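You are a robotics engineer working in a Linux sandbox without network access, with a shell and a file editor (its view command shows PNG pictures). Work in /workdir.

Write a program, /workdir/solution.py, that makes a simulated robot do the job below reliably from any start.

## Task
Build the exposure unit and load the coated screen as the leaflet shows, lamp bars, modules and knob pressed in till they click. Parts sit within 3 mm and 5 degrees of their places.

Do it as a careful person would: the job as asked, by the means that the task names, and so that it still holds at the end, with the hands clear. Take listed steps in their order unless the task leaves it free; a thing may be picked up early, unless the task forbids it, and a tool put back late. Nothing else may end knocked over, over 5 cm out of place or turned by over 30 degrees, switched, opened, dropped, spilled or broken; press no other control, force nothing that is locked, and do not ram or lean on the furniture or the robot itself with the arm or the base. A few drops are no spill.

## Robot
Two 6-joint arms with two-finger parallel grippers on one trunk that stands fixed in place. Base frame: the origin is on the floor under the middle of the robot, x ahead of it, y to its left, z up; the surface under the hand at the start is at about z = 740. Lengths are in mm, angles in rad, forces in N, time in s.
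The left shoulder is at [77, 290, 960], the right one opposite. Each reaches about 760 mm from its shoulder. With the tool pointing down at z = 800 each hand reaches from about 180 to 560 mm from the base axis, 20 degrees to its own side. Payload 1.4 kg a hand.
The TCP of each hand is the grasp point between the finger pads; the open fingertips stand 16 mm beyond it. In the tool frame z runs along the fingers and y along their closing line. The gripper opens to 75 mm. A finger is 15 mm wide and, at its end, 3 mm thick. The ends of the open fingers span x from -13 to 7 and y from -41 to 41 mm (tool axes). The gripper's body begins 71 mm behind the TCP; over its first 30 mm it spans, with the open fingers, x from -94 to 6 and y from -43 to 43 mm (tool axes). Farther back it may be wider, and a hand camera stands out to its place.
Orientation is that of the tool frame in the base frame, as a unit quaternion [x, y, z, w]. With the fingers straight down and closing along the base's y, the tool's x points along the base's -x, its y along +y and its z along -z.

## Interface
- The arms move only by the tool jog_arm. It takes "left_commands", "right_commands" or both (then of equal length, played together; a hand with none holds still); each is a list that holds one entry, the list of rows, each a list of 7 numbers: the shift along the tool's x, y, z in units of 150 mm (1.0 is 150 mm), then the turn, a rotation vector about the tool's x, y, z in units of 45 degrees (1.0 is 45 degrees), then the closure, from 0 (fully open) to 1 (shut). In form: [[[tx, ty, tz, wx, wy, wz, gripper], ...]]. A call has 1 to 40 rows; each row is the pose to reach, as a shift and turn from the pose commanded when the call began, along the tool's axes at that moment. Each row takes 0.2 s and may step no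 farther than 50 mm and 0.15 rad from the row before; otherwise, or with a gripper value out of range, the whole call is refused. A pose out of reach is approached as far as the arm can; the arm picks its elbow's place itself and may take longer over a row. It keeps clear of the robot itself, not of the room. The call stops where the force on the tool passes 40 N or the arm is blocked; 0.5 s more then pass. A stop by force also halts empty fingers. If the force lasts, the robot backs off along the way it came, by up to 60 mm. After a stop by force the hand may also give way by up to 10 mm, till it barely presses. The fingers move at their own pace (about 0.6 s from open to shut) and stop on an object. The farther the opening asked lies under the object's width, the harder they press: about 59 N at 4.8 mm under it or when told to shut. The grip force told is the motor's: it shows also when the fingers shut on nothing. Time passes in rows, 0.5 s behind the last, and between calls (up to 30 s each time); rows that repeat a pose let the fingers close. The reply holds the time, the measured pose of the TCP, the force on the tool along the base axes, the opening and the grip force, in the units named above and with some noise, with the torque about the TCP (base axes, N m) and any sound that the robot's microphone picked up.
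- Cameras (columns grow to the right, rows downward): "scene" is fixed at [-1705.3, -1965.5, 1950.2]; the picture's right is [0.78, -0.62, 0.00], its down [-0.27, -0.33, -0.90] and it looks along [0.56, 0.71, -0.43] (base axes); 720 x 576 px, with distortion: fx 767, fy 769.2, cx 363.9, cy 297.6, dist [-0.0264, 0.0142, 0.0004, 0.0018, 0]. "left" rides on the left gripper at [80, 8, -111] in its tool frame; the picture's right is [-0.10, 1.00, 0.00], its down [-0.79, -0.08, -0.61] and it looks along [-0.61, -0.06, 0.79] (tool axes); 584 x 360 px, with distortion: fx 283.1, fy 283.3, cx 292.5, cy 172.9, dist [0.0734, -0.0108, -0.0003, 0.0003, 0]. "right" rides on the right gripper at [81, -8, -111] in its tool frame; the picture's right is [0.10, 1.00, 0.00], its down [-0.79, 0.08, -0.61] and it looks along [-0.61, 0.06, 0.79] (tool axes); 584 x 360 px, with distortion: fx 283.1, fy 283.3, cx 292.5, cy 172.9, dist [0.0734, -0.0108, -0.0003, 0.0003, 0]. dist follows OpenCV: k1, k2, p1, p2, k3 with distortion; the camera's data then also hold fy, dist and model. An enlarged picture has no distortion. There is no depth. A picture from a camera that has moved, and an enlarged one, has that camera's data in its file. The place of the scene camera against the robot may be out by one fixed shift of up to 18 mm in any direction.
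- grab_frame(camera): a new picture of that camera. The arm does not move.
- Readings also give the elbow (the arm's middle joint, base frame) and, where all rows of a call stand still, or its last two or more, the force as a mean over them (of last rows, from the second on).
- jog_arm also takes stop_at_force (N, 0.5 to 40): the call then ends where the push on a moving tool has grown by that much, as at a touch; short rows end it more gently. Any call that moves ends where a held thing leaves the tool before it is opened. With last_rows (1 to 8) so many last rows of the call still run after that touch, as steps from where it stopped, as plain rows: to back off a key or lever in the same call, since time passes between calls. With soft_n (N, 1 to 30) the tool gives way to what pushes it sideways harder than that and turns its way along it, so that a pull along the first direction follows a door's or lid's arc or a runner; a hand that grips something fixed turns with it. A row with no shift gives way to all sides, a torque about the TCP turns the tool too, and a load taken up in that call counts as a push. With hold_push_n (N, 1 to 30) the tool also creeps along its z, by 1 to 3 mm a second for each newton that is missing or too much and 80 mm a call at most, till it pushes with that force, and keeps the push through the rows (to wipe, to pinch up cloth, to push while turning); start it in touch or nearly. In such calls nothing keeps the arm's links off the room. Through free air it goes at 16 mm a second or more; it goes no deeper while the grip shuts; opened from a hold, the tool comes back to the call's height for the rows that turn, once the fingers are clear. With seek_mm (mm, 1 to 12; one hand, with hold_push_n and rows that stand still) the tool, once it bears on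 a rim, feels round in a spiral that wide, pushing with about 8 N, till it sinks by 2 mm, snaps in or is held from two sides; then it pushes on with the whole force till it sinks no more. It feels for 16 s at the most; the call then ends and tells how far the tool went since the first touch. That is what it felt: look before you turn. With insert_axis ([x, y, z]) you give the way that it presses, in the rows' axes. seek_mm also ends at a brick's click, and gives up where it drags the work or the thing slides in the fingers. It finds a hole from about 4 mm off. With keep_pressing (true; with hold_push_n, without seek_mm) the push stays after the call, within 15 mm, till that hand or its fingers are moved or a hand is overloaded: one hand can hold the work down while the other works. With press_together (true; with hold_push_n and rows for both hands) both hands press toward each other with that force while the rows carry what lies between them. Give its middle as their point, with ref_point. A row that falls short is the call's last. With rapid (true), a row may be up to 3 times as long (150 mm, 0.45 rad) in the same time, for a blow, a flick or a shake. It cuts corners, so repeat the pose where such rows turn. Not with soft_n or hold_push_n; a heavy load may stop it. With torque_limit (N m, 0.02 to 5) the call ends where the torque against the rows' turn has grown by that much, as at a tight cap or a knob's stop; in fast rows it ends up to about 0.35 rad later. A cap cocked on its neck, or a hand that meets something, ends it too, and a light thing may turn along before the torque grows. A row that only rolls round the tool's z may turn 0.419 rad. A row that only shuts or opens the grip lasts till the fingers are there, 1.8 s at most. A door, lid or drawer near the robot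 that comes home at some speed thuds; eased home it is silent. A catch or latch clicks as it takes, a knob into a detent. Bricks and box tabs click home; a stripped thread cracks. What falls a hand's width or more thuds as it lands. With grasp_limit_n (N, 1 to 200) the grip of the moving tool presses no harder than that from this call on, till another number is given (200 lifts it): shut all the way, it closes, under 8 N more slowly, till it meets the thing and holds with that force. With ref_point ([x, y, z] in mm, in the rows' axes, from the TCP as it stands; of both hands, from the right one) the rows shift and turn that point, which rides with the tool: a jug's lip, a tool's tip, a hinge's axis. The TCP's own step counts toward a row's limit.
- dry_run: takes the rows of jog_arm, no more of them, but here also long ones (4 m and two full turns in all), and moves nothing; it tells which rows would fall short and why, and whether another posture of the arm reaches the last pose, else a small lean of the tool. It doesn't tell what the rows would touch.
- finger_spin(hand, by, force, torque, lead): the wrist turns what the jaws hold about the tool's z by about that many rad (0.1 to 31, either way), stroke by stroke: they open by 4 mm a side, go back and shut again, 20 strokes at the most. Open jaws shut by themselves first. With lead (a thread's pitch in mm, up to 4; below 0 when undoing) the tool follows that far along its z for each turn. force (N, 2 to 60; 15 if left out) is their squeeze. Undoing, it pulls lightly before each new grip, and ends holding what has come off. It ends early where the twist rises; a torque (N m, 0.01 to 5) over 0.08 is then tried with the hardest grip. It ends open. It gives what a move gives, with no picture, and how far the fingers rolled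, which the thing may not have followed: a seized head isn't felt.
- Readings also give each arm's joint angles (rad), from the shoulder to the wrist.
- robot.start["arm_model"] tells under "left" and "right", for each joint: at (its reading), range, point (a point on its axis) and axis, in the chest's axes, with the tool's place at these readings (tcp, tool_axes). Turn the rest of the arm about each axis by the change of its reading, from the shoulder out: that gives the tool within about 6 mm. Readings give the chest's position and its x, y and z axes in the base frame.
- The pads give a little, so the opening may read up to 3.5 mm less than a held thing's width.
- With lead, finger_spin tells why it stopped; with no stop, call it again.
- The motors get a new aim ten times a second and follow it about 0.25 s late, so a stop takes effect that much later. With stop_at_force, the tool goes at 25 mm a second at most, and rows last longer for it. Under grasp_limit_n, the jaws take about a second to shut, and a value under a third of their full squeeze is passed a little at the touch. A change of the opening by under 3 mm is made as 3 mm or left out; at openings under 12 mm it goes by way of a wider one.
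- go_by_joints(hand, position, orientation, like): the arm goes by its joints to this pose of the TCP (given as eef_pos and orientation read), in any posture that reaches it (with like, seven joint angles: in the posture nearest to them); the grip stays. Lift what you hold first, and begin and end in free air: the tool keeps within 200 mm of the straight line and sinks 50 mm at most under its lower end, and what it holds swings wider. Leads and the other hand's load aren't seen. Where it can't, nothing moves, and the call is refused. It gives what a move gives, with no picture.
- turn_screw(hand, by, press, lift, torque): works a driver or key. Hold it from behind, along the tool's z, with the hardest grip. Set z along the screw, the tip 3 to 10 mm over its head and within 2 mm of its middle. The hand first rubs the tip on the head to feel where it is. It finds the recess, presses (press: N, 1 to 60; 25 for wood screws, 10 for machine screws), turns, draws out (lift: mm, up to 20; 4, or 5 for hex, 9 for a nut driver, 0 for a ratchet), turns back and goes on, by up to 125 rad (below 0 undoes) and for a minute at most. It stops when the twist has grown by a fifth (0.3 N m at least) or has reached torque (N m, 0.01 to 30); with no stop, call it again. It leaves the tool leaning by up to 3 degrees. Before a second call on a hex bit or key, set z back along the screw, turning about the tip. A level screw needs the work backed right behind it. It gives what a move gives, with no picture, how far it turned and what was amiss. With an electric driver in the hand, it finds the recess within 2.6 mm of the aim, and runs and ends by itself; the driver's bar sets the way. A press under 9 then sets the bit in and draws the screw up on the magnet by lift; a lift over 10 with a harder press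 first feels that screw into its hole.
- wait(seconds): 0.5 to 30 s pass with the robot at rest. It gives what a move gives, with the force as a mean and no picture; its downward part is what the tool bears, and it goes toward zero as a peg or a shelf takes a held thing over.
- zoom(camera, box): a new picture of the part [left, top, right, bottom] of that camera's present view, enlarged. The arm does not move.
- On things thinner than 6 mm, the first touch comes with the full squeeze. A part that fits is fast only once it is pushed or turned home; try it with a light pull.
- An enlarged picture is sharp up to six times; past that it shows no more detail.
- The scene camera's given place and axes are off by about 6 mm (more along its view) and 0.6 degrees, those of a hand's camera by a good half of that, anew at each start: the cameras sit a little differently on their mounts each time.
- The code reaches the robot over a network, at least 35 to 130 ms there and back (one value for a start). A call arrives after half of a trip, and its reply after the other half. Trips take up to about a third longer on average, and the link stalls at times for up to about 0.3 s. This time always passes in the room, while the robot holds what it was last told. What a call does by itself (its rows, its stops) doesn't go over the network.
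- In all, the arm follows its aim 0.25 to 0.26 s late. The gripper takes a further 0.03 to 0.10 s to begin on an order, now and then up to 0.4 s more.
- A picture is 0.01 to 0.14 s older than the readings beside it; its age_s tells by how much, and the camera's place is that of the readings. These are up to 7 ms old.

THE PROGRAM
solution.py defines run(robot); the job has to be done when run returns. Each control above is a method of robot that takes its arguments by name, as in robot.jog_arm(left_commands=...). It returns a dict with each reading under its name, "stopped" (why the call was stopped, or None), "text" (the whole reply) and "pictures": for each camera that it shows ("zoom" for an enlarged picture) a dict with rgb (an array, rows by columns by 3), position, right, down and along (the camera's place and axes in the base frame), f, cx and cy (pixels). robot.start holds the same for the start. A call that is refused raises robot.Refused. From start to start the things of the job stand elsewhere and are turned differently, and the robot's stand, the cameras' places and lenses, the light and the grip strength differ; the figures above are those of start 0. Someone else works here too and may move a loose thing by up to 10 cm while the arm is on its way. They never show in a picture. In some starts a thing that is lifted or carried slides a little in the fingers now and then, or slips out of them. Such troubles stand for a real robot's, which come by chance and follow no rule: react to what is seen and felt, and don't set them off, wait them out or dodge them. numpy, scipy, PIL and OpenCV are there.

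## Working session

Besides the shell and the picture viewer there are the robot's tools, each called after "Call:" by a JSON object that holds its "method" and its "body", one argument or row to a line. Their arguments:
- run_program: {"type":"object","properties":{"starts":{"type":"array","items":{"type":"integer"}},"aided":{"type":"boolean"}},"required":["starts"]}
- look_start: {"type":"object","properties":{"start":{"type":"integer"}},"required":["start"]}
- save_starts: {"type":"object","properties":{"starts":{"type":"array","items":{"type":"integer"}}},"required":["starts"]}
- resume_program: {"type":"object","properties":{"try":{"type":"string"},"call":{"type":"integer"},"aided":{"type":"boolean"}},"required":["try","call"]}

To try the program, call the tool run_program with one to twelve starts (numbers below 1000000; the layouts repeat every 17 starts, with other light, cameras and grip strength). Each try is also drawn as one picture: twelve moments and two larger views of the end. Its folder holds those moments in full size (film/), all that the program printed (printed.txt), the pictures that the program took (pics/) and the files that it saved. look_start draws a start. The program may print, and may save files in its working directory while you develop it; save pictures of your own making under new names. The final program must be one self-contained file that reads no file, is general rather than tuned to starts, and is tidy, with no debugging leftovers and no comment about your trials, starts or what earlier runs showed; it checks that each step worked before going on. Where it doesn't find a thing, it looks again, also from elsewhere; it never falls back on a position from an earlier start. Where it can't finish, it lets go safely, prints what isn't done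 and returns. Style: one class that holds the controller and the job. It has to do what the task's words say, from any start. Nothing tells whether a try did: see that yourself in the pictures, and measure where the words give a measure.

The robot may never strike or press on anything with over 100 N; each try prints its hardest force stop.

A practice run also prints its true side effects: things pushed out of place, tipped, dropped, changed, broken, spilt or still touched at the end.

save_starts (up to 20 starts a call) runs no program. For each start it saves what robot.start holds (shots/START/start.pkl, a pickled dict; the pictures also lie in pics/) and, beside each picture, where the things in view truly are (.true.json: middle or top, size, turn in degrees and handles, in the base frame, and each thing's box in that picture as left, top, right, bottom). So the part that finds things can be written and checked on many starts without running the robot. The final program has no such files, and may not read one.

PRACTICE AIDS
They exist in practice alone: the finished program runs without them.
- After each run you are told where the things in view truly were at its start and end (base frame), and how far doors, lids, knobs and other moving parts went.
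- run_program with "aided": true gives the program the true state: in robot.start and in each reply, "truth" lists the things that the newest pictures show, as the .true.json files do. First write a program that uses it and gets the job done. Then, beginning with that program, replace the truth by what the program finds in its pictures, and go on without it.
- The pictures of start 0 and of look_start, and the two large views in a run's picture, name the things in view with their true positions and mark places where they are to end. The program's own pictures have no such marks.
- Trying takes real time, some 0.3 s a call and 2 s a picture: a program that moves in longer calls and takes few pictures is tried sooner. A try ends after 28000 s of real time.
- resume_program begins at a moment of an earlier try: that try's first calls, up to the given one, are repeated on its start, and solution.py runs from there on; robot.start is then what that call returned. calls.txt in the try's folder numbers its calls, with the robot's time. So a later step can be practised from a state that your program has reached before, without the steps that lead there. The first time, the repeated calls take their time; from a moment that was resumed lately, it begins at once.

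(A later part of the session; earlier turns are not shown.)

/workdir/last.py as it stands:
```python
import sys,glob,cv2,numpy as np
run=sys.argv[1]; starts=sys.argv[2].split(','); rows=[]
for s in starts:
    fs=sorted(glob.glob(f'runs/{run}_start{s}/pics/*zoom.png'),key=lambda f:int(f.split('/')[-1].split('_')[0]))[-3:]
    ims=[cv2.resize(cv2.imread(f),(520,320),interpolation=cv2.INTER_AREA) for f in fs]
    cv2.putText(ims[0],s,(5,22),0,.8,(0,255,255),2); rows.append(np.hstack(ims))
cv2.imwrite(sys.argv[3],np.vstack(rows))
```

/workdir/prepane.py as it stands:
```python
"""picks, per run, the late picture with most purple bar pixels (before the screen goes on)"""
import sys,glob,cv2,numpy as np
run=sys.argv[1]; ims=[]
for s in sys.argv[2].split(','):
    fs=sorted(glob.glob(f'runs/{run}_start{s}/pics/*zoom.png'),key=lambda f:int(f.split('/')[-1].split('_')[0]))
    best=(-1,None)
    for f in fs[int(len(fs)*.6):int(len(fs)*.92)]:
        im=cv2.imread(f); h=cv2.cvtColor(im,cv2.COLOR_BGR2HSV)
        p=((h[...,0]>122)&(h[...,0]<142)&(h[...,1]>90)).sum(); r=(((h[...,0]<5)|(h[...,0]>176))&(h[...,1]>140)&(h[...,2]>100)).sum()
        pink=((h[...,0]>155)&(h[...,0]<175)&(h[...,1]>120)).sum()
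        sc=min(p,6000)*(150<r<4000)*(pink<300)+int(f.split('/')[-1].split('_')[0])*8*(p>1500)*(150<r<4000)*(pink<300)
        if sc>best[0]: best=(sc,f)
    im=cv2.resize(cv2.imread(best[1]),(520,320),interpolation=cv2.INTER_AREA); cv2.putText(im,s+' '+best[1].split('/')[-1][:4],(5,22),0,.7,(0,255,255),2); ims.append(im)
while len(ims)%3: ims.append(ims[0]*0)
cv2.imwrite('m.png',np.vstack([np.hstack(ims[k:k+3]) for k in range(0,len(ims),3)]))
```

View /workdir/m.png

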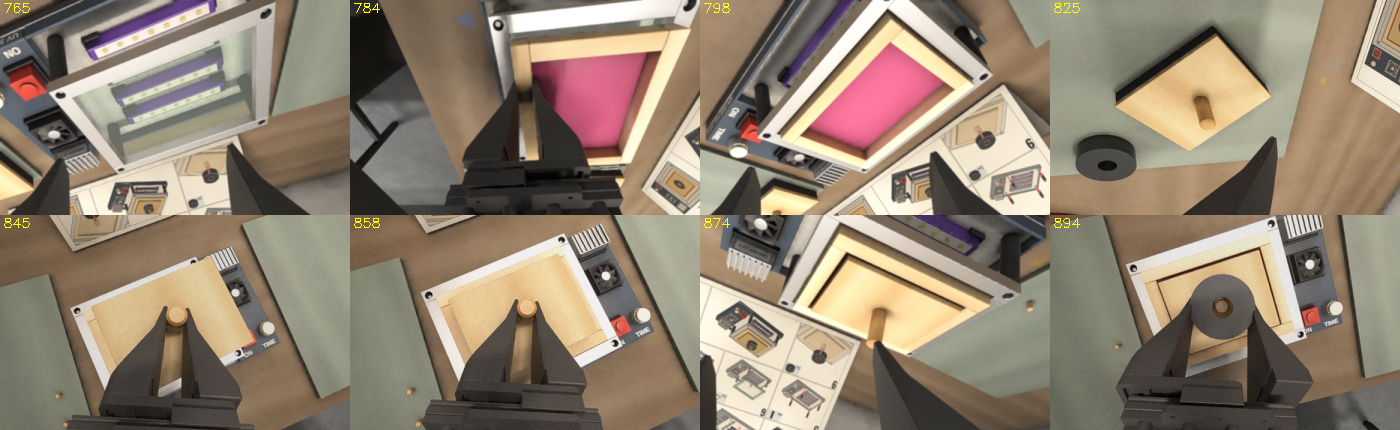

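Call:
{"method": "run_program", "body": {
  "starts": [612,613,614,615,616,629,630,631,632,633,634,635],
  "aided": false
}}

```text
start 612: the program ran to its end; ended at 1705 s after 1062 calls; force stops 0; side effects: none; picture: runs/064_start612/film.png
truly, at the start (base frame, mm): exposure unit case middle [464.0, 43.0, 759.0], turned -92.0 degrees; corner post middle [509.0, 194.0, 767.0], turned 175.0 degrees; corner post middle [381.0, 253.0, 780.0], turned -90.0 degrees; corner post middle [298.0, 181.0, 748.0], turned -171.0 degrees; corner post middle [290.0, 234.0, 780.0], turned -90.0 degrees; framed glass pane middle [592.0, 409.0, 755.0], turned -39.0 degrees; coated screen middle [349.0, 394.0, 758.0], turned -135.0 degrees; pressure pad middle [570.0, -190.0, 780.0], turned -90.0 degrees; ring weight middle [418.0, -314.0, 760.0], turned -16.0 degrees; lamp bar middle [485.0, -190.0, 757.0], turned -90.0 degrees; lamp bar middle [441.0, -190.0, 757.0], turned -90.0 degrees; lamp bar middle [397.0, -190.0, 757.0], turned -90.0 degrees; lamp bar middle [302.0, -247.0, 757.0], turned 179.0 degrees; lamp driver middle [637.0, -384.0, 758.0], turned -149.0 degrees; cooling fan middle [266.0, -359.0, 756.0], turned -161.0 degrees; switch module middle [520.0, -347.0, 760.0], turned -56.0 degrees
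truly, at the end (base frame, mm): exposure unit case middle [436.0, 50.0, 759.0], turned -91.0 degrees; corner post middle [509.0, 175.0, 783.0], turned 166.0 degrees; corner post middle [364.0, 5.0, 783.0], turned 145.0 degrees; corner post middle [506.0, 3.0, 783.0], turned 1.0 degrees; corner post middle [367.0, 177.0, 783.0], turned 149.0 degrees; framed glass pane middle [436.0, 91.0, 813.0], turned -91.0 degrees; coated screen middle [436.0, 90.0, 819.0], turned 90.0 degrees; pressure pad middle [438.0, 90.0, 843.0], turned -90.0 degrees; ring weight middle [437.0, 91.0, 845.0], turned 44.0 degrees; lamp bar middle [491.0, 89.0, 760.0], turned -91.0 degrees; lamp bar middle [419.0, 90.0, 760.0], turned -91.0 degrees; lamp bar middle [455.0, 90.0, 760.0], turned -91.0 degrees; lamp bar middle [383.0, 91.0, 760.0], turned -91.0 degrees; lamp driver middle [502.0, -51.0, 781.0], turned -91.0 degrees; cooling fan middle [446.0, -50.0, 775.0], turned -91.0 degrees; switch module middle [373.0, -31.0, 778.0], turned -90.0 degrees
Trying again, as the bar is no longer where it was.
The unit is built and the screen is loaded.

start 613: the program ran to its end; ended at 1891 s after 1223 calls; force stops 0; side effects: none; picture: runs/064_start613/film.png
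truly, at the start (base frame, mm): exposure unit case middle [533.0, 40.0, 759.0], turned -92.0 degrees; corner post middle [368.0, 211.0, 771.0], turned -28.0 degrees; corner post middle [290.0, 237.0, 780.0], turned -17.0 degrees; corner post middle [482.0, 241.0, 780.0], turned 17.0 degrees; corner post middle [415.0, 195.0, 748.0], turned 6.0 degrees; framed glass pane middle [552.0, 382.0, 755.0], turned 7.0 degrees; coated screen middle [363.0, 396.0, 758.0], turned -84.0 degrees; pressure pad middle [570.0, -190.0, 780.0], turned -90.0 degrees; ring weight middle [624.0, -380.0, 757.0], turned -143.0 degrees; lamp bar middle [485.0, -190.0, 757.0], turned -90.0 degrees; lamp bar middle [319.0, -135.0, 757.0], turned -32.0 degrees; lamp bar middle [369.0, -311.0, 757.0], turned 180.0 degrees; lamp bar middle [422.0, -398.0, 747.0], turned -10.0 degrees; lamp driver middle [498.0, -306.0, 764.0], turned 47.0 degrees; cooling fan middle [343.0, -261.0, 758.0], turned -174.0 degrees; switch module middle [445.0, -191.0, 760.0], turned -173.0 degrees
truly, at the end (base frame, mm): exposure unit case middle [511.0, 40.0, 759.0], turned -91.0 degrees; corner post middle [439.0, -5.0, 783.0], turned 145.0 degrees; corner post middle [442.0, 166.0, 783.0], turned -101.0 degrees; corner post middle [584.0, 165.0, 783.0], turned 101.0 degrees; corner post middle [581.0, -7.0, 783.0], turned 11.0 degrees; framed glass pane middle [513.0, 79.0, 813.0], turned -91.0 degrees; coated screen middle [513.0, 80.0, 819.0], turned 90.0 degrees; pressure pad middle [512.0, 79.0, 843.0], turned 89.0 degrees; ring weight middle [513.0, 80.0, 845.0], turned -101.0 degrees; lamp bar middle [530.0, 79.0, 760.0], turned -91.0 degrees; lamp bar middle [458.0, 80.0, 760.0], turned 89.0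 degrees; lamp driver middle [578.0, -61.0, 781.0], turned 89.0 degrees; cooling fan middle [522.0, -60.0, 775.0], turned 89.0 degrees; switch module middle [448.0, -42.0, 778.0], turned -91.0 degrees; timer knob middle [448.0, -82.0, 776.0], turned -96.0 degrees; red peg middle [320.0, -450.0, 748.0], turned -20.0 degrees
Trying again, as the left arm was stopped (out of reach).
The unit is built and the screen is loaded.

start 614: the program ran to its end; ended at 1592 s after 942 calls; force stops 0; side effects: none; picture: runs/064_start614/film.png
truly, at the start (base frame, mm): exposure unit case middle [490.0, 104.0, 759.0], turned -89.0 degrees; corner post middle [311.0, 461.0, 771.0], turned 98.0 degrees; corner post middle [453.0, 388.0, 780.0], turned -59.0 degrees; corner post middle [343.0, 234.0, 748.0], turned 0.0 degrees; corner post middle [499.0, 310.0, 780.0], turned -92.0 degrees; framed glass pane middle [626.0, 487.0, 755.0], turned 155.0 degrees; coated screen middle [419.0, 506.0, 758.0], turned 90.0 degrees; pressure pad middle [610.0, -150.0, 780.0], turned -84.0 degrees; ring weight middle [687.0, -323.0, 758.0], turned -16.0 degrees; lamp bar middle [526.0, -159.0, 757.0], turned -84.0 degrees; lamp bar middle [482.0, -163.0, 757.0], turned -84.0 degrees; lamp bar middle [335.0, -79.0, 754.0], turned -60.0 degrees; lamp bar middle [356.0, -218.0, 757.0], turned -8.0 degrees; lamp driver middle [554.0, -324.0, 764.0], turned -25.0 degrees; cooling fan middle [474.0, -294.0, 758.0], turned -84.0 degrees; switch module middle [376.0, -327.0, 760.0], turned -176.0 degrees
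truly, at the end (base frame, mm): exposure unit case middle [461.0, 101.0, 759.0], turned -89.0 degrees; corner post middle [390.0, 55.0, 783.0], turned 31.0 degrees; corner post middle [530.0, 228.0, 783.0], turned 109.0 degrees; corner post middle [532.0, 56.0, 783.0], turned 147.0 degrees; corner post middle [388.0, 227.0, 783.0], turned -68.0 degrees; framed glass pane middle [461.0, 141.0, 813.0], turned 91.0 degrees; coated screen middle [460.0, 143.0, 819.0], turned -89.0 degrees; pressure pad middle [460.0, 143.0, 843.0], turned 92.0 degrees; ring weight middle [461.0, 142.0, 845.0], turned 69.0 degrees; lamp bar middle [406.0, 141.0, 760.0], turned -89.0 degrees; lamp bar middle [478.0, 142.0, 760.0], turned -89.0 degrees; lamp bar middle [514.0, 142.0, 760.0], turned -90.0 degrees; lamp bar middle [442.0, 141.0, 760.0], turned 91.0 degrees; lamp driver middle [530.0, 2.0, 781.0], turned 91.0 degrees; cooling fan middle [474.0, 2.0, 775.0], turned -179.0 degrees; switch module middle [399.0, 19.0, 778.0], turned -179.0 degrees
Trying again, as the driver is no longer where it was.
The unit is built and the screen is loaded.

start 615: the program ran to its end; ended at 1377 s after 855 calls; force stops 0; side effects: none; picture: runs/064_start615/film.png
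truly, at the start (base frame, mm): exposure unit case middle [482.0, 48.0, 759.0], turned -94.0 degrees; corner post middle [387.0, 280.0, 780.0], turned 60.0 degrees; corner post middle [436.0, 266.0, 780.0], turned -89.0 degrees; corner post middle [314.0, 384.0, 771.0], turned -28.0 degrees; corner post middle [316.0, 233.0, 771.0], turned 72.0 degrees; framed glass pane middle [587.0, 412.0, 755.0], turned -79.0 degrees; coated screen middle [408.0, 393.0, 758.0], turned -89.0 degrees; pressure pad middle [623.0, -194.0, 780.0], turned -89.0 degrees; ring weight middle [658.0, -320.0, 760.0], turned -12.0 degrees; lamp bar middle [538.0, -196.0, 757.0], turned -89.0 degrees; lamp bar middle [338.0, -146.0, 757.0], turned 103.0 degrees; lamp bar middle [450.0, -198.0, 757.0], turned -89.0 degrees; lamp bar middle [406.0, -198.0, 757.0], turned -89.0 degrees; lamp driver middle [337.0, -379.0, 764.0], turned -176.0 degrees; cooling fan middle [481.0, -293.0, 758.0], turned -179.0 degrees; switch module middle [554.0, -330.0, 760.0], turned -94.0 degrees
truly, at the end (base frame, mm): exposure unit case middle [457.0, 53.0, 759.0], turned -93.0 degrees; corner post middle [393.0, 183.0, 783.0], turned -78.0 degrees; corner post middle [525.0, 3.0, 783.0], turned -88.0 degrees; corner post middle [383.0, 12.0, 783.0], turned 162.0 degrees; corner post middle [535.0, 175.0, 783.0], turned 94.0 degrees; framed glass pane middle [459.0, 93.0, 813.0], turned -93.0 degrees; coated screen middle [458.0, 94.0, 819.0], turned -93.0 degrees; pressure pad middle [459.0, 94.0, 843.0], turned -92.0 degrees; ring weight middle [460.0, 94.0, 845.0], turned 157.0 degrees; lamp bar middle [405.0, 96.0, 760.0], turned -93.0 degrees; lamp bar middle [477.0, 92.0, 760.0], turned -93.0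 degrees; lamp bar middle [513.0, 90.0, 760.0], turned -93.0 degrees; lamp bar middle [441.0, 94.0, 760.0], turned -93.0 degrees; lamp driver middle [519.0, -50.0, 781.0], turned -93.0 degrees; cooling fan middle [463.0, -47.0, 775.0], turned -3.0 degrees; switch module middle [390.0, -25.0, 778.0], turned -3.0 degrees
The unit is built and the screen is loaded.

start 616: the program ran to its end; ended at 1519 s after 919 calls; force stops 0; side effects: none; picture: runs/064_start616/film.png
truly, at the start (base frame, mm): exposure unit case middle [450.0, 50.0, 759.0], turned -90.0 degrees; corner post middle [486.0, 290.0, 780.0], turned -39.0 degrees; corner post middle [302.0, 214.0, 771.0], turned 21.0 degrees; corner post middle [558.0, 318.0, 780.0], turned 60.0 degrees; corner post middle [393.0, 247.0, 780.0], turned -155.0 degrees; framed glass pane middle [570.0, 450.0, 755.0], turned 83.0 degrees; coated screen middle [333.0, 453.0, 758.0], turned 101.0 degrees; pressure pad middle [577.0, -174.0, 780.0], turned 83.0 degrees; ring weight middle [533.0, -330.0, 760.0], turned 11.0 degrees; lamp bar middle [479.0, -192.0, 757.0], turned -90.0 degrees; lamp bar middle [435.0, -192.0, 757.0], turned -90.0 degrees; lamp bar middle [391.0, -193.0, 757.0], turned -90.0 degrees; lamp bar middle [310.0, -154.0, 757.0], turned -180.0 degrees; lamp driver middle [311.0, -382.0, 762.0], turned -49.0 degrees; cooling fan middle [430.0, -385.0, 755.0], turned 68.0 degrees; switch module middle [368.0, -286.0, 760.0], turned 35.0 degrees
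truly, at the end (base frame, mm): exposure unit case middle [422.0, 56.0, 759.0], turned -89.0 degrees; corner post middle [351.0, 9.0, 783.0], turned -15.0 degrees; corner post middle [493.0, 11.0, 783.0], turned -21.0 degrees; corner post middle [348.0, 181.0, 783.0], turned 85.0 degrees; corner post middle [490.0, 183.0, 783.0], turned 120.0 degrees; framed glass pane middle [422.0, 97.0, 813.0], turned 91.0 degrees; coated screen middle [420.0, 96.0, 819.0], turned -89.0 degrees; pressure pad middle [421.0, 98.0, 843.0], turned 91.0 degrees; ring weight middle [421.0, 98.0, 845.0], turned 47.0 degrees; lamp bar middle [439.0, 97.0, 760.0], turned -89.0 degrees; lamp bar middle [475.0, 97.0, 760.0], turned -89.0 degrees; lamp bar middle [367.0, 96.0, 760.0], turned -89.0 degrees; lamp bar middle [403.0, 96.0, 760.0], turned -89.0 degrees; lamp driver middle [491.0, -43.0, 781.0], turned 91.0 degrees; cooling fan middle [435.0, -44.0, 775.0], turned -179.0 degrees; switch module middle [361.0, -27.0, 778.0], turned 1.0 degrees
The unit is built and the screen is loaded.

start 629: the program ran to its end; ended at 1497 s after 905 calls; force stops 0; side effects: none; picture: runs/064_start629/film.png
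truly, at the start (base frame, mm): exposure unit case middle [464.0, 43.0, 759.0], turned -92.0 degrees; corner post middle [509.0, 194.0, 767.0], turned 175.0 degrees; corner post middle [381.0, 253.0, 780.0], turned -90.0 degrees; corner post middle [298.0, 181.0, 748.0], turned -171.0 degrees; corner post middle [290.0, 234.0, 780.0], turned -90.0 degrees; framed glass pane middle [592.0, 409.0, 755.0], turned -39.0 degrees; coated screen middle [349.0, 394.0, 758.0], turned -135.0 degrees; pressure pad middle [570.0, -190.0, 780.0], turned -90.0 degrees; ring weight middle [418.0, -314.0, 760.0], turned -16.0 degrees; lamp bar middle [485.0, -190.0, 757.0], turned -90.0 degrees; lamp bar middle [441.0, -190.0, 757.0], turned -90.0 degrees; lamp bar middle [397.0, -190.0, 757.0], turned -90.0 degrees; lamp bar middle [302.0, -247.0, 757.0], turned 179.0 degrees; lamp driver middle [637.0, -384.0, 758.0], turned -149.0 degrees; cooling fan middle [266.0, -359.0, 756.0], turned -161.0 degrees; switch module middle [520.0, -347.0, 760.0], turned -56.0 degrees
truly, at the end (base frame, mm): exposure unit case middle [432.0, 48.0, 759.0], turned -91.0 degrees; corner post middle [359.0, 4.0, 783.0], turned 151.0 degrees; corner post middle [506.0, 173.0, 783.0], turned 102.0 degrees; corner post middle [501.0, 1.0, 783.0], turned 100.0 degrees; corner post middle [364.0, 176.0, 783.0], turned 137.0 degrees; framed glass pane middle [434.0, 89.0, 813.0], turned -91.0 degrees; coated screen middle [433.0, 89.0, 819.0], turned 89.0 degrees; pressure pad middle [432.0, 89.0, 843.0], turned 89.0 degrees; ring weight middle [432.0, 88.0, 845.0], turned 45.0 degrees; lamp bar middle [451.0, 88.0, 760.0], turned -91.0 degrees; lamp bar middle [487.0, 87.0, 760.0], turned -91.0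 degrees; lamp bar middle [415.0, 89.0, 760.0], turned -91.0 degrees; lamp bar middle [379.0, 90.0, 760.0], turned -91.0 degrees; lamp driver middle [497.0, -53.0, 781.0], turned -91.0 degrees; cooling fan middle [441.0, -52.0, 775.0], turned -92.0 degrees; switch module middle [368.0, -32.0, 778.0], turned -1.0 degrees
The unit is built and the screen is loaded.

start 630: the program ran to its end; ended at 1586 s after 982 calls; force stops 0; side effects: none; picture: runs/064_start630/film.png
truly, at the start (base frame, mm): exposure unit case middle [533.0, 40.0, 759.0], turned -92.0 degrees; corner post middle [368.0, 211.0, 771.0], turned -28.0 degrees; corner post middle [290.0, 237.0, 780.0], turned -17.0 degrees; corner post middle [482.0, 241.0, 780.0], turned 17.0 degrees; corner post middle [415.0, 195.0, 748.0], turned 6.0 degrees; framed glass pane middle [552.0, 382.0, 755.0], turned 7.0 degrees; coated screen middle [363.0, 396.0, 758.0], turned -84.0 degrees; pressure pad middle [570.0, -190.0, 780.0], turned -90.0 degrees; ring weight middle [624.0, -380.0, 757.0], turned -143.0 degrees; lamp bar middle [485.0, -190.0, 757.0], turned -90.0 degrees; lamp bar middle [319.0, -135.0, 757.0], turned -32.0 degrees; lamp bar middle [369.0, -311.0, 757.0], turned 180.0 degrees; lamp bar middle [422.0, -398.0, 747.0], turned -10.0 degrees; lamp driver middle [498.0, -306.0, 764.0], turned 47.0 degrees; cooling fan middle [343.0, -261.0, 758.0], turned -174.0 degrees; switch module middle [445.0, -191.0, 760.0], turned -173.0 degrees
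truly, at the end (base frame, mm): exposure unit case middle [511.0, 40.0, 759.0], turned -91.0 degrees; corner post middle [584.0, 165.0, 783.0], turned 11.0 degrees; corner post middle [442.0, 166.0, 783.0], turned -95.0 degrees; corner post middle [439.0, -5.0, 783.0], turned 75.0 degrees; corner post middle [581.0, -7.0, 783.0], turned 33.0 degrees; framed glass pane middle [512.0, 81.0, 813.0], turned -90.0 degrees; coated screen middle [512.0, 79.0, 819.0], turned 90.0 degrees; pressure pad middle [512.0, 78.0, 843.0], turned 90.0 degrees; ring weight middle [512.0, 79.0, 845.0], turned -111.0 degrees; lamp bar middle [494.0, 80.0, 760.0], turned -91.0 degrees; lamp bar middle [530.0, 79.0, 760.0], turned 89.0 degrees; lamp bar middle [458.0, 80.0, 760.0], turned -91.0 degrees; lamp driver middle [578.0, -61.0, 781.0], turned 89.0 degrees; cooling fan middle [522.0, -61.0, 775.0], turned -91.0 degrees; switch module middle [448.0, -42.0, 778.0], turned -90.0 degrees; timer knob middle [448.0, -82.0, 776.0], turned -91.0 degrees
Trying again, as the left arm was stopped (out of reach).
Trying again, as the post is no longer where it was.
The unit is built and the screen is loaded.

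start 631: the program ran to its end; ended at 1596 s after 974 calls; force stops 0; side effects: none; picture: runs/064_start631/film.png
truly, at the start (base frame, mm): exposure unit case middle [490.0, 104.0, 759.0], turned -89.0 degrees; corner post middle [311.0, 461.0, 771.0], turned 98.0 degrees; corner post middle [453.0, 388.0, 780.0], turned -59.0 degrees; corner post middle [343.0, 234.0, 748.0], turned 0.0 degrees; corner post middle [499.0, 310.0, 780.0], turned -92.0 degrees; framed glass pane middle [626.0, 487.0, 755.0], turned 155.0 degrees; coated screen middle [419.0, 506.0, 758.0], turned 90.0 degrees; pressure pad middle [610.0, -150.0, 780.0], turned -84.0 degrees; ring weight middle [687.0, -323.0, 758.0], turned -16.0 degrees; lamp bar middle [526.0, -159.0, 757.0], turned -84.0 degrees; lamp bar middle [482.0, -163.0, 757.0], turned -84.0 degrees; lamp bar middle [335.0, -79.0, 754.0], turned -60.0 degrees; lamp bar middle [356.0, -218.0, 757.0], turned -8.0 degrees; lamp driver middle [554.0, -324.0, 764.0], turned -25.0 degrees; cooling fan middle [474.0, -294.0, 758.0], turned -84.0 degrees; switch module middle [376.0, -327.0, 760.0], turned -176.0 degrees
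truly, at the end (base frame, mm): exposure unit case middle [466.0, 103.0, 759.0], turned -89.0 degrees; corner post middle [394.0, 228.0, 783.0], turned -15.0 degrees; corner post middle [395.0, 57.0, 783.0], turned 96.0 degrees; corner post middle [537.0, 58.0, 783.0], turned -101.0 degrees; corner post middle [536.0, 231.0, 783.0], turned -123.0 degrees; framed glass pane middle [466.0, 143.0, 813.0], turned 91.0 degrees; coated screen middle [467.0, 144.0, 819.0], turned -89.0 degrees; pressure pad middle [466.0, 143.0, 843.0], turned -89.0 degrees; ring weight middle [466.0, 143.0, 845.0], turned 9.0 degrees; lamp bar middle [520.0, 144.0, 760.0], turned -89.0 degrees; lamp bar middle [412.0, 143.0, 760.0], turned -89.0 degrees; lamp bar middle [484.0, 144.0, 760.0], turned -89.0 degrees; lamp bar middle [448.0, 143.0, 760.0], turned 91.0 degrees; lamp driver middle [535.0, 4.0, 781.0], turned -89.0 degrees; cooling fan middle [479.0, 4.0, 775.0], turned -179.0 degrees; switch module middle [405.0, 21.0, 778.0], turned -180.0 degrees
The unit is built and the screen is loaded.

start 632: the program ran to its end; ended at 1556 s after 990 calls; force stops 0; side effects: none; picture: runs/064_start632/film.png
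truly, at the start (base frame, mm): exposure unit case middle [482.0, 48.0, 759.0], turned -94.0 degrees; corner post middle [387.0, 280.0, 780.0], turned 60.0 degrees; corner post middle [436.0, 266.0, 780.0], turned -89.0 degrees; corner post middle [314.0, 384.0, 771.0], turned -28.0 degrees; corner post middle [316.0, 233.0, 771.0], turned 72.0 degrees; framed glass pane middle [587.0, 412.0, 755.0], turned -79.0 degrees; coated screen middle [408.0, 393.0, 758.0], turned -89.0 degrees; pressure pad middle [623.0, -194.0, 780.0], turned -89.0 degrees; ring weight middle [658.0, -320.0, 760.0], turned -12.0 degrees; lamp bar middle [538.0, -196.0, 757.0], turned -89.0 degrees; lamp bar middle [338.0, -146.0, 757.0], turned 103.0 degrees; lamp bar middle [450.0, -198.0, 757.0], turned -89.0 degrees; lamp bar middle [406.0, -198.0, 757.0], turned -89.0 degrees; lamp driver middle [337.0, -379.0, 764.0], turned -176.0 degrees; cooling fan middle [481.0, -293.0, 758.0], turned -179.0 degrees; switch module middle [554.0, -330.0, 760.0], turned -94.0 degrees
truly, at the end (base frame, mm): exposure unit case middle [455.0, 53.0, 759.0], turned -93.0 degrees; corner post middle [532.0, 175.0, 783.0], turned -119.0 degrees; corner post middle [381.0, 11.0, 783.0], turned -179.0 degrees; corner post middle [390.0, 182.0, 783.0], turned -79.0 degrees; corner post middle [523.0, 3.0, 783.0], turned 149.0 degrees; framed glass pane middle [456.0, 93.0, 813.0], turned -93.0 degrees; coated screen middle [456.0, 92.0, 819.0], turned 87.0 degrees; pressure pad middle [457.0, 92.0, 843.0], turned -93.0 degrees; ring weight middle [457.0, 93.0, 845.0], turned 42.0 degrees; lamp bar middle [511.0, 90.0, 760.0], turned -93.0 degrees; lamp bar middle [475.0, 92.0, 760.0], turned 87.0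 degrees; lamp bar middle [403.0, 95.0, 760.0], turned -93.0 degrees; lamp bar middle [439.0, 94.0, 760.0], turned -93.0 degrees; lamp driver middle [517.0, -51.0, 781.0], turned -93.0 degrees; cooling fan middle [461.0, -48.0, 775.0], turned -3.0 degrees; switch module middle [388.0, -26.0, 778.0], turned -3.0 degrees
Trying again, as the right arm was stopped (stopped in row 8 (right hand): the held thing left the tool; the commanded pose is now the measured one).
The unit is built and the screen is loaded.

start 633: the program ran to its end; ended at 1372 s after 864 calls; force stops 0; side effects: none; picture: runs/064_start633/film.png
truly, at the start (base frame, mm): exposure unit case middle [450.0, 50.0, 759.0], turned -90.0 degrees; corner post middle [486.0, 290.0, 780.0], turned -39.0 degrees; corner post middle [302.0, 214.0, 771.0], turned 21.0 degrees; corner post middle [558.0, 318.0, 780.0], turned 60.0 degrees; corner post middle [393.0, 247.0, 780.0], turned -155.0 degrees; framed glass pane middle [570.0, 450.0, 755.0], turned 83.0 degrees; coated screen middle [333.0, 453.0, 758.0], turned 101.0 degrees; pressure pad middle [577.0, -174.0, 780.0], turned 83.0 degrees; ring weight middle [533.0, -330.0, 760.0], turned 11.0 degrees; lamp bar middle [479.0, -192.0, 757.0], turned -90.0 degrees; lamp bar middle [435.0, -192.0, 757.0], turned -90.0 degrees; lamp bar middle [391.0, -193.0, 757.0], turned -90.0 degrees; lamp bar middle [310.0, -154.0, 757.0], turned -180.0 degrees; lamp driver middle [311.0, -382.0, 762.0], turned -49.0 degrees; cooling fan middle [430.0, -385.0, 755.0], turned 68.0 degrees; switch module middle [368.0, -286.0, 760.0], turned 35.0 degrees
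truly, at the end (base frame, mm): exposure unit case middle [422.0, 56.0, 759.0], turned -89.0 degrees; corner post middle [349.0, 181.0, 783.0], turned 128.0 degrees; corner post middle [494.0, 11.0, 783.0], turned -12.0 degrees; corner post middle [352.0, 9.0, 783.0], turned -136.0 degrees; corner post middle [491.0, 183.0, 783.0], turned 100.0 degrees; framed glass pane middle [422.0, 97.0, 813.0], turned 91.0 degrees; coated screen middle [421.0, 97.0, 819.0], turned -89.0 degrees; pressure pad middle [421.0, 96.0, 843.0], turned 91.0 degrees; ring weight middle [421.0, 97.0, 845.0], turned 46.0 degrees; lamp bar middle [476.0, 97.0, 760.0], turned -89.0 degrees; lamp bar middle [404.0, 96.0, 760.0], turned -89.0 degrees; lamp bar middle [368.0, 95.0, 760.0], turned -89.0 degrees; lamp bar middle [440.0, 96.0, 760.0], turned -89.0 degrees; lamp driver middle [492.0, -43.0, 781.0], turned 91.0 degrees; cooling fan middle [436.0, -44.0, 775.0], turned -179.0 degrees; switch module middle [362.0, -27.0, 778.0], turned 1.0 degrees
The unit is built and the screen is loaded.

start 634: the program ran to its end; ended at 1932 s after 1146 calls; force stops 0; side effects: none; picture: runs/064_start634/film.png
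truly, at the start (base frame, mm): exposure unit case middle [530.0, 210.0, 759.0], turned -89.0 degrees; corner post middle [670.0, 360.0, 771.0], turned 53.0 degrees; corner post middle [385.0, 362.0, 771.0], turned -106.0 degrees; corner post middle [454.0, 469.0, 780.0], turned 171.0 degrees; framed glass pane middle [650.0, 562.0, 755.0], turned -172.0 degrees; coated screen middle [377.0, 588.0, 758.0], turned -109.0 degrees; pressure pad middle [617.0, -39.0, 780.0], turned -92.0 degrees; ring weight middle [644.0, -224.0, 759.0], turned 135.0 degrees; lamp bar middle [297.0, -177.0, 747.0], turned -88.0 degrees; lamp bar middle [513.0, -14.0, 757.0], turned 62.0 degrees; lamp bar middle [444.0, -31.0, 757.0], turned -92.0 degrees; lamp bar middle [340.0, -10.0, 757.0], turned -144.0 degrees; lamp driver middle [674.0, -151.0, 763.0], turned 8.0 degrees; cooling fan middle [407.0, -218.0, 756.0], turned -78.0 degrees; switch module middle [560.0, -160.0, 760.0], turned -21.0 degrees; red peg middle [370.0, -378.0, 748.0], turned 10.0 degrees
truly, at the end (base frame, mm): exposure unit case middle [505.0, 209.0, 759.0], turned -89.0 degrees; corner post middle [574.0, 337.0, 783.0], turned 145.0 degrees; corner post middle [577.0, 164.0, 783.0], turned -120.0 degrees; corner post middle [435.0, 162.0, 783.0], turned -171.0 degrees; corner post middle [432.0, 334.0, 783.0], turned 19.0 degrees; framed glass pane middle [504.0, 250.0, 813.0], turned -89.0 degrees; coated screen middle [504.0, 250.0, 819.0], turned -89.0 degrees; pressure pad middle [504.0, 249.0, 843.0], turned 91.0 degrees; ring weight middle [505.0, 249.0, 845.0], turned 148.0 degrees; lamp bar middle [523.0, 250.0, 760.0], turned -89.0 degrees; lamp bar middle [487.0, 249.0, 760.0], turned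 -89.0 degrees; lamp bar middle [451.0, 248.0, 760.0], turned 91.0 degrees; lamp driver middle [575.0, 110.0, 781.0], turned 91.0 degrees; cooling fan middle [519.0, 109.0, 775.0], turned 1.0 degrees; switch module middle [444.0, 126.0, 778.0], turned 91.0 degrees; timer knob middle [445.0, 86.0, 776.0], turned -125.0 degrees
The unit is built and the screen is loaded.

start 635: the program ran to its end; ended at 1540 s after 920 calls; force stops 0; side effects: none; picture: runs/064_start635/film.png
truly, at the start (base frame, mm): exposure unit case middle [531.0, -1.0, 759.0], turned -90.0 degrees; corner post middle [561.0, 147.0, 770.0], turned -128.0 degrees; corner post middle [311.0, 226.0, 771.0], turned -44.0 degrees; corner post middle [310.0, 342.0, 771.0], turned 170.0 degrees; corner post middle [517.0, 146.0, 770.0], turned -13.0 degrees; framed glass pane middle [590.0, 295.0, 755.0], turned -90.0 degrees; coated screen middle [405.0, 330.0, 758.0], turned -90.0 degrees; pressure pad middle [614.0, -263.0, 780.0], turned -94.0 degrees; ring weight middle [592.0, -413.0, 760.0], turned -150.0 degrees; lamp bar middle [332.0, -176.0, 757.0], turned 118.0 degrees; lamp bar middle [482.0, -280.0, 757.0], turned 74.0 degrees; lamp bar middle [534.0, -271.0, 757.0], turned -103.0 degrees; lamp bar middle [407.0, -282.0, 757.0], turned -98.0 degrees; lamp driver middle [526.0, -388.0, 764.0], turned -94.0 degrees; cooling fan middle [466.0, -402.0, 758.0], turned 93.0 degrees; switch module middle [361.0, -406.0, 760.0], turned 112.0 degrees
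truly, at the end (base frame, mm): exposure unit case middle [501.0, 6.0, 759.0], turned -90.0 degrees; corner post middle [572.0, -40.0, 783.0], turned 112.0 degrees; corner post middle [572.0, 132.0, 783.0], turned 169.0 degrees; corner post middle [430.0, 132.0, 783.0], turned 112.0 degrees; corner post middle [430.0, -40.0, 783.0], turned -52.0 degrees; framed glass pane middle [502.0, 46.0, 813.0], turned -90.0 degrees; coated screen middle [502.0, 47.0, 819.0], turned -91.0 degrees; pressure pad middle [501.0, 46.0, 843.0], turned -91.0 degrees; ring weight middle [502.0, 46.0, 845.0], turned -90.0 degrees; lamp bar middle [555.0, 46.0, 760.0], turned 90.0 degrees; lamp bar middle [519.0, 46.0, 760.0], turned 90.0 degrees; lamp bar middle [483.0, 46.0, 760.0], turned -90.0 degrees; lamp bar middle [447.0, 46.0, 760.0], turned -90.0 degrees; lamp driver middle [569.0, -94.0, 781.0], turned -90.0 degrees; cooling fan middle [513.0, -94.0, 775.0], turned 0.0 degrees; timer knob middle [439.0, -116.0, 776.0], turned -54.0 degrees
The unit is built and the screen is loaded.
```

```bash
cd /workdir; python3 last.py 064 612,613,614,615,616,629 m1.png; python3 last.py 064 630,631,632,633,634,635 m2.png; python3 prepane.py 064 612,613,614,615,616,629,630,631,632,633,634,635; cmp solution.py old/solution_063.py && echo same; wc solution.py; grep -n "^import\|^from\|^class \|open(\|pickle\|truth\|print(" solution.py; grep -n "#" solution.py; sed -n 1,22p solution.py
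```

```text
same
  2078  13983 113158 solution.py
7:import re
8:from types import SimpleNamespace as Record
10:import cv2
11:import numpy as np
12:from numpy.lib.stride_tricks import sliding_window_view
13:from numpy.linalg import norm
14:from scipy.optimize import least_squares
15:from scipy.spatial import ConvexHull
16:from scipy.spatial.transform import Rotation
785:class Setback(Exception):
789:class Failure(Exception):
797:class ExposureUnitBuilder:
1975:                print(f'Trying again, as {setback}.')
2046:            print('The case could not be moved.')
2064:            print(f'Giving up, as {setback}.')
2066:            print('Giving up.')
2072:                print(f'While clearing the hands, {setback}.')
2074:        print('Not in place: ' + ', '.join(undone) if undone else 'The unit is built and the screen is loaded.')
27:# ---------------------------------------------------------------- poses
117:# ---------------------------------------------------------------- arm kinematics
163:# How far each joint trails its command through friction (rad), and how far it yields (rad per N mm).
174:# What parts an arm from its readings: base shift and tilt, joint offsets, wrist sag, camera shift and turn.
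210:# ---------------------------------------------------------------- edge models
212:# Weights on log RGB whose sum is greater inside a material than beside it; zeros accept any contrast.
358:# A finger in the tool's frame, y from its pad: the line that the camera sees, and two convex halves.
402:# Ranges of brightness, red over green and blue over green, in logs and against the mats' colour.
440:# The leaflet's steps: a kind of part and its places in the case's frame.
498:# ---------------------------------------------------------------- matching models to pictures
683:# ---------------------------------------------------------------- height maps
740:# ---------------------------------------------------------------- grasps
744:# How the hand may stand against a grasp: its turn, how much wider than the part it opens, and the cost.
745:# A small part turns square as the fingers shut on it, and one let go on an edge drops onto its face.
761:            # The screen is held near a corner, so that the camera sees past it.
766:        # It is taken by the handle from above or, when it has fallen over, by an edge from outside.
793:# A fit or a plan that is left with nothing to work on counts as a setback too.
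826:    # ------------------------------------------------------------ readings and pictures
879:    # ------------------------------------------------------------ calibration
903:        # The frames of the load lie so close together that a fit may take one for the other.
952:    # ------------------------------------------------------------ finding things
1021:            # A dark wall of the case passes for a post that is mostly hidden behind it.
1108:    # ------------------------------------------------------------ moving
1258:    # ------------------------------------------------------------ first look round
1324:    # ------------------------------------------------------------ taking stock
1419:    # ------------------------------------------------------------ planning
1427:            # A finger that stands high on the part may miss it, the more so if the part leans and can drop.
1488:            # It is pressed in only by a grip over its middle.
1491:            # Only from over a corner does the camera see sides of the pane that run both ways.
1541:    # ------------------------------------------------------------ handling parts
1839:            # The pane has play on the posts and may have been nudged.
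1876:    # ------------------------------------------------------------ moving the case
1944:    # ------------------------------------------------------------ the job
"""Builds the exposure unit and loads the coated screen.

The hand cameras find the parts by matching edge models. Each arm is calibrated against the case, every part is
measured again in the fingers and steered to its place by sight, and each step is checked before the next.
Lengths are in mm; a pose is a 4 x 4 matrix; a part's origin is the middle of its underside.
"""
import re
from types import SimpleNamespace as Record

import cv2
import numpy as np
from numpy.lib.stride_tricks import sliding_window_view
from numpy.linalg import norm
from scipy.optimize import least_squares
from scipy.spatial import ConvexHull
from scipy.spatial.transform import Rotation

HANDS = ('left', 'right')
SIDE = {'left': 1, 'right': -1}
TABLE = 740.0
MAT = 9.0
DEG = np.pi / 180
```

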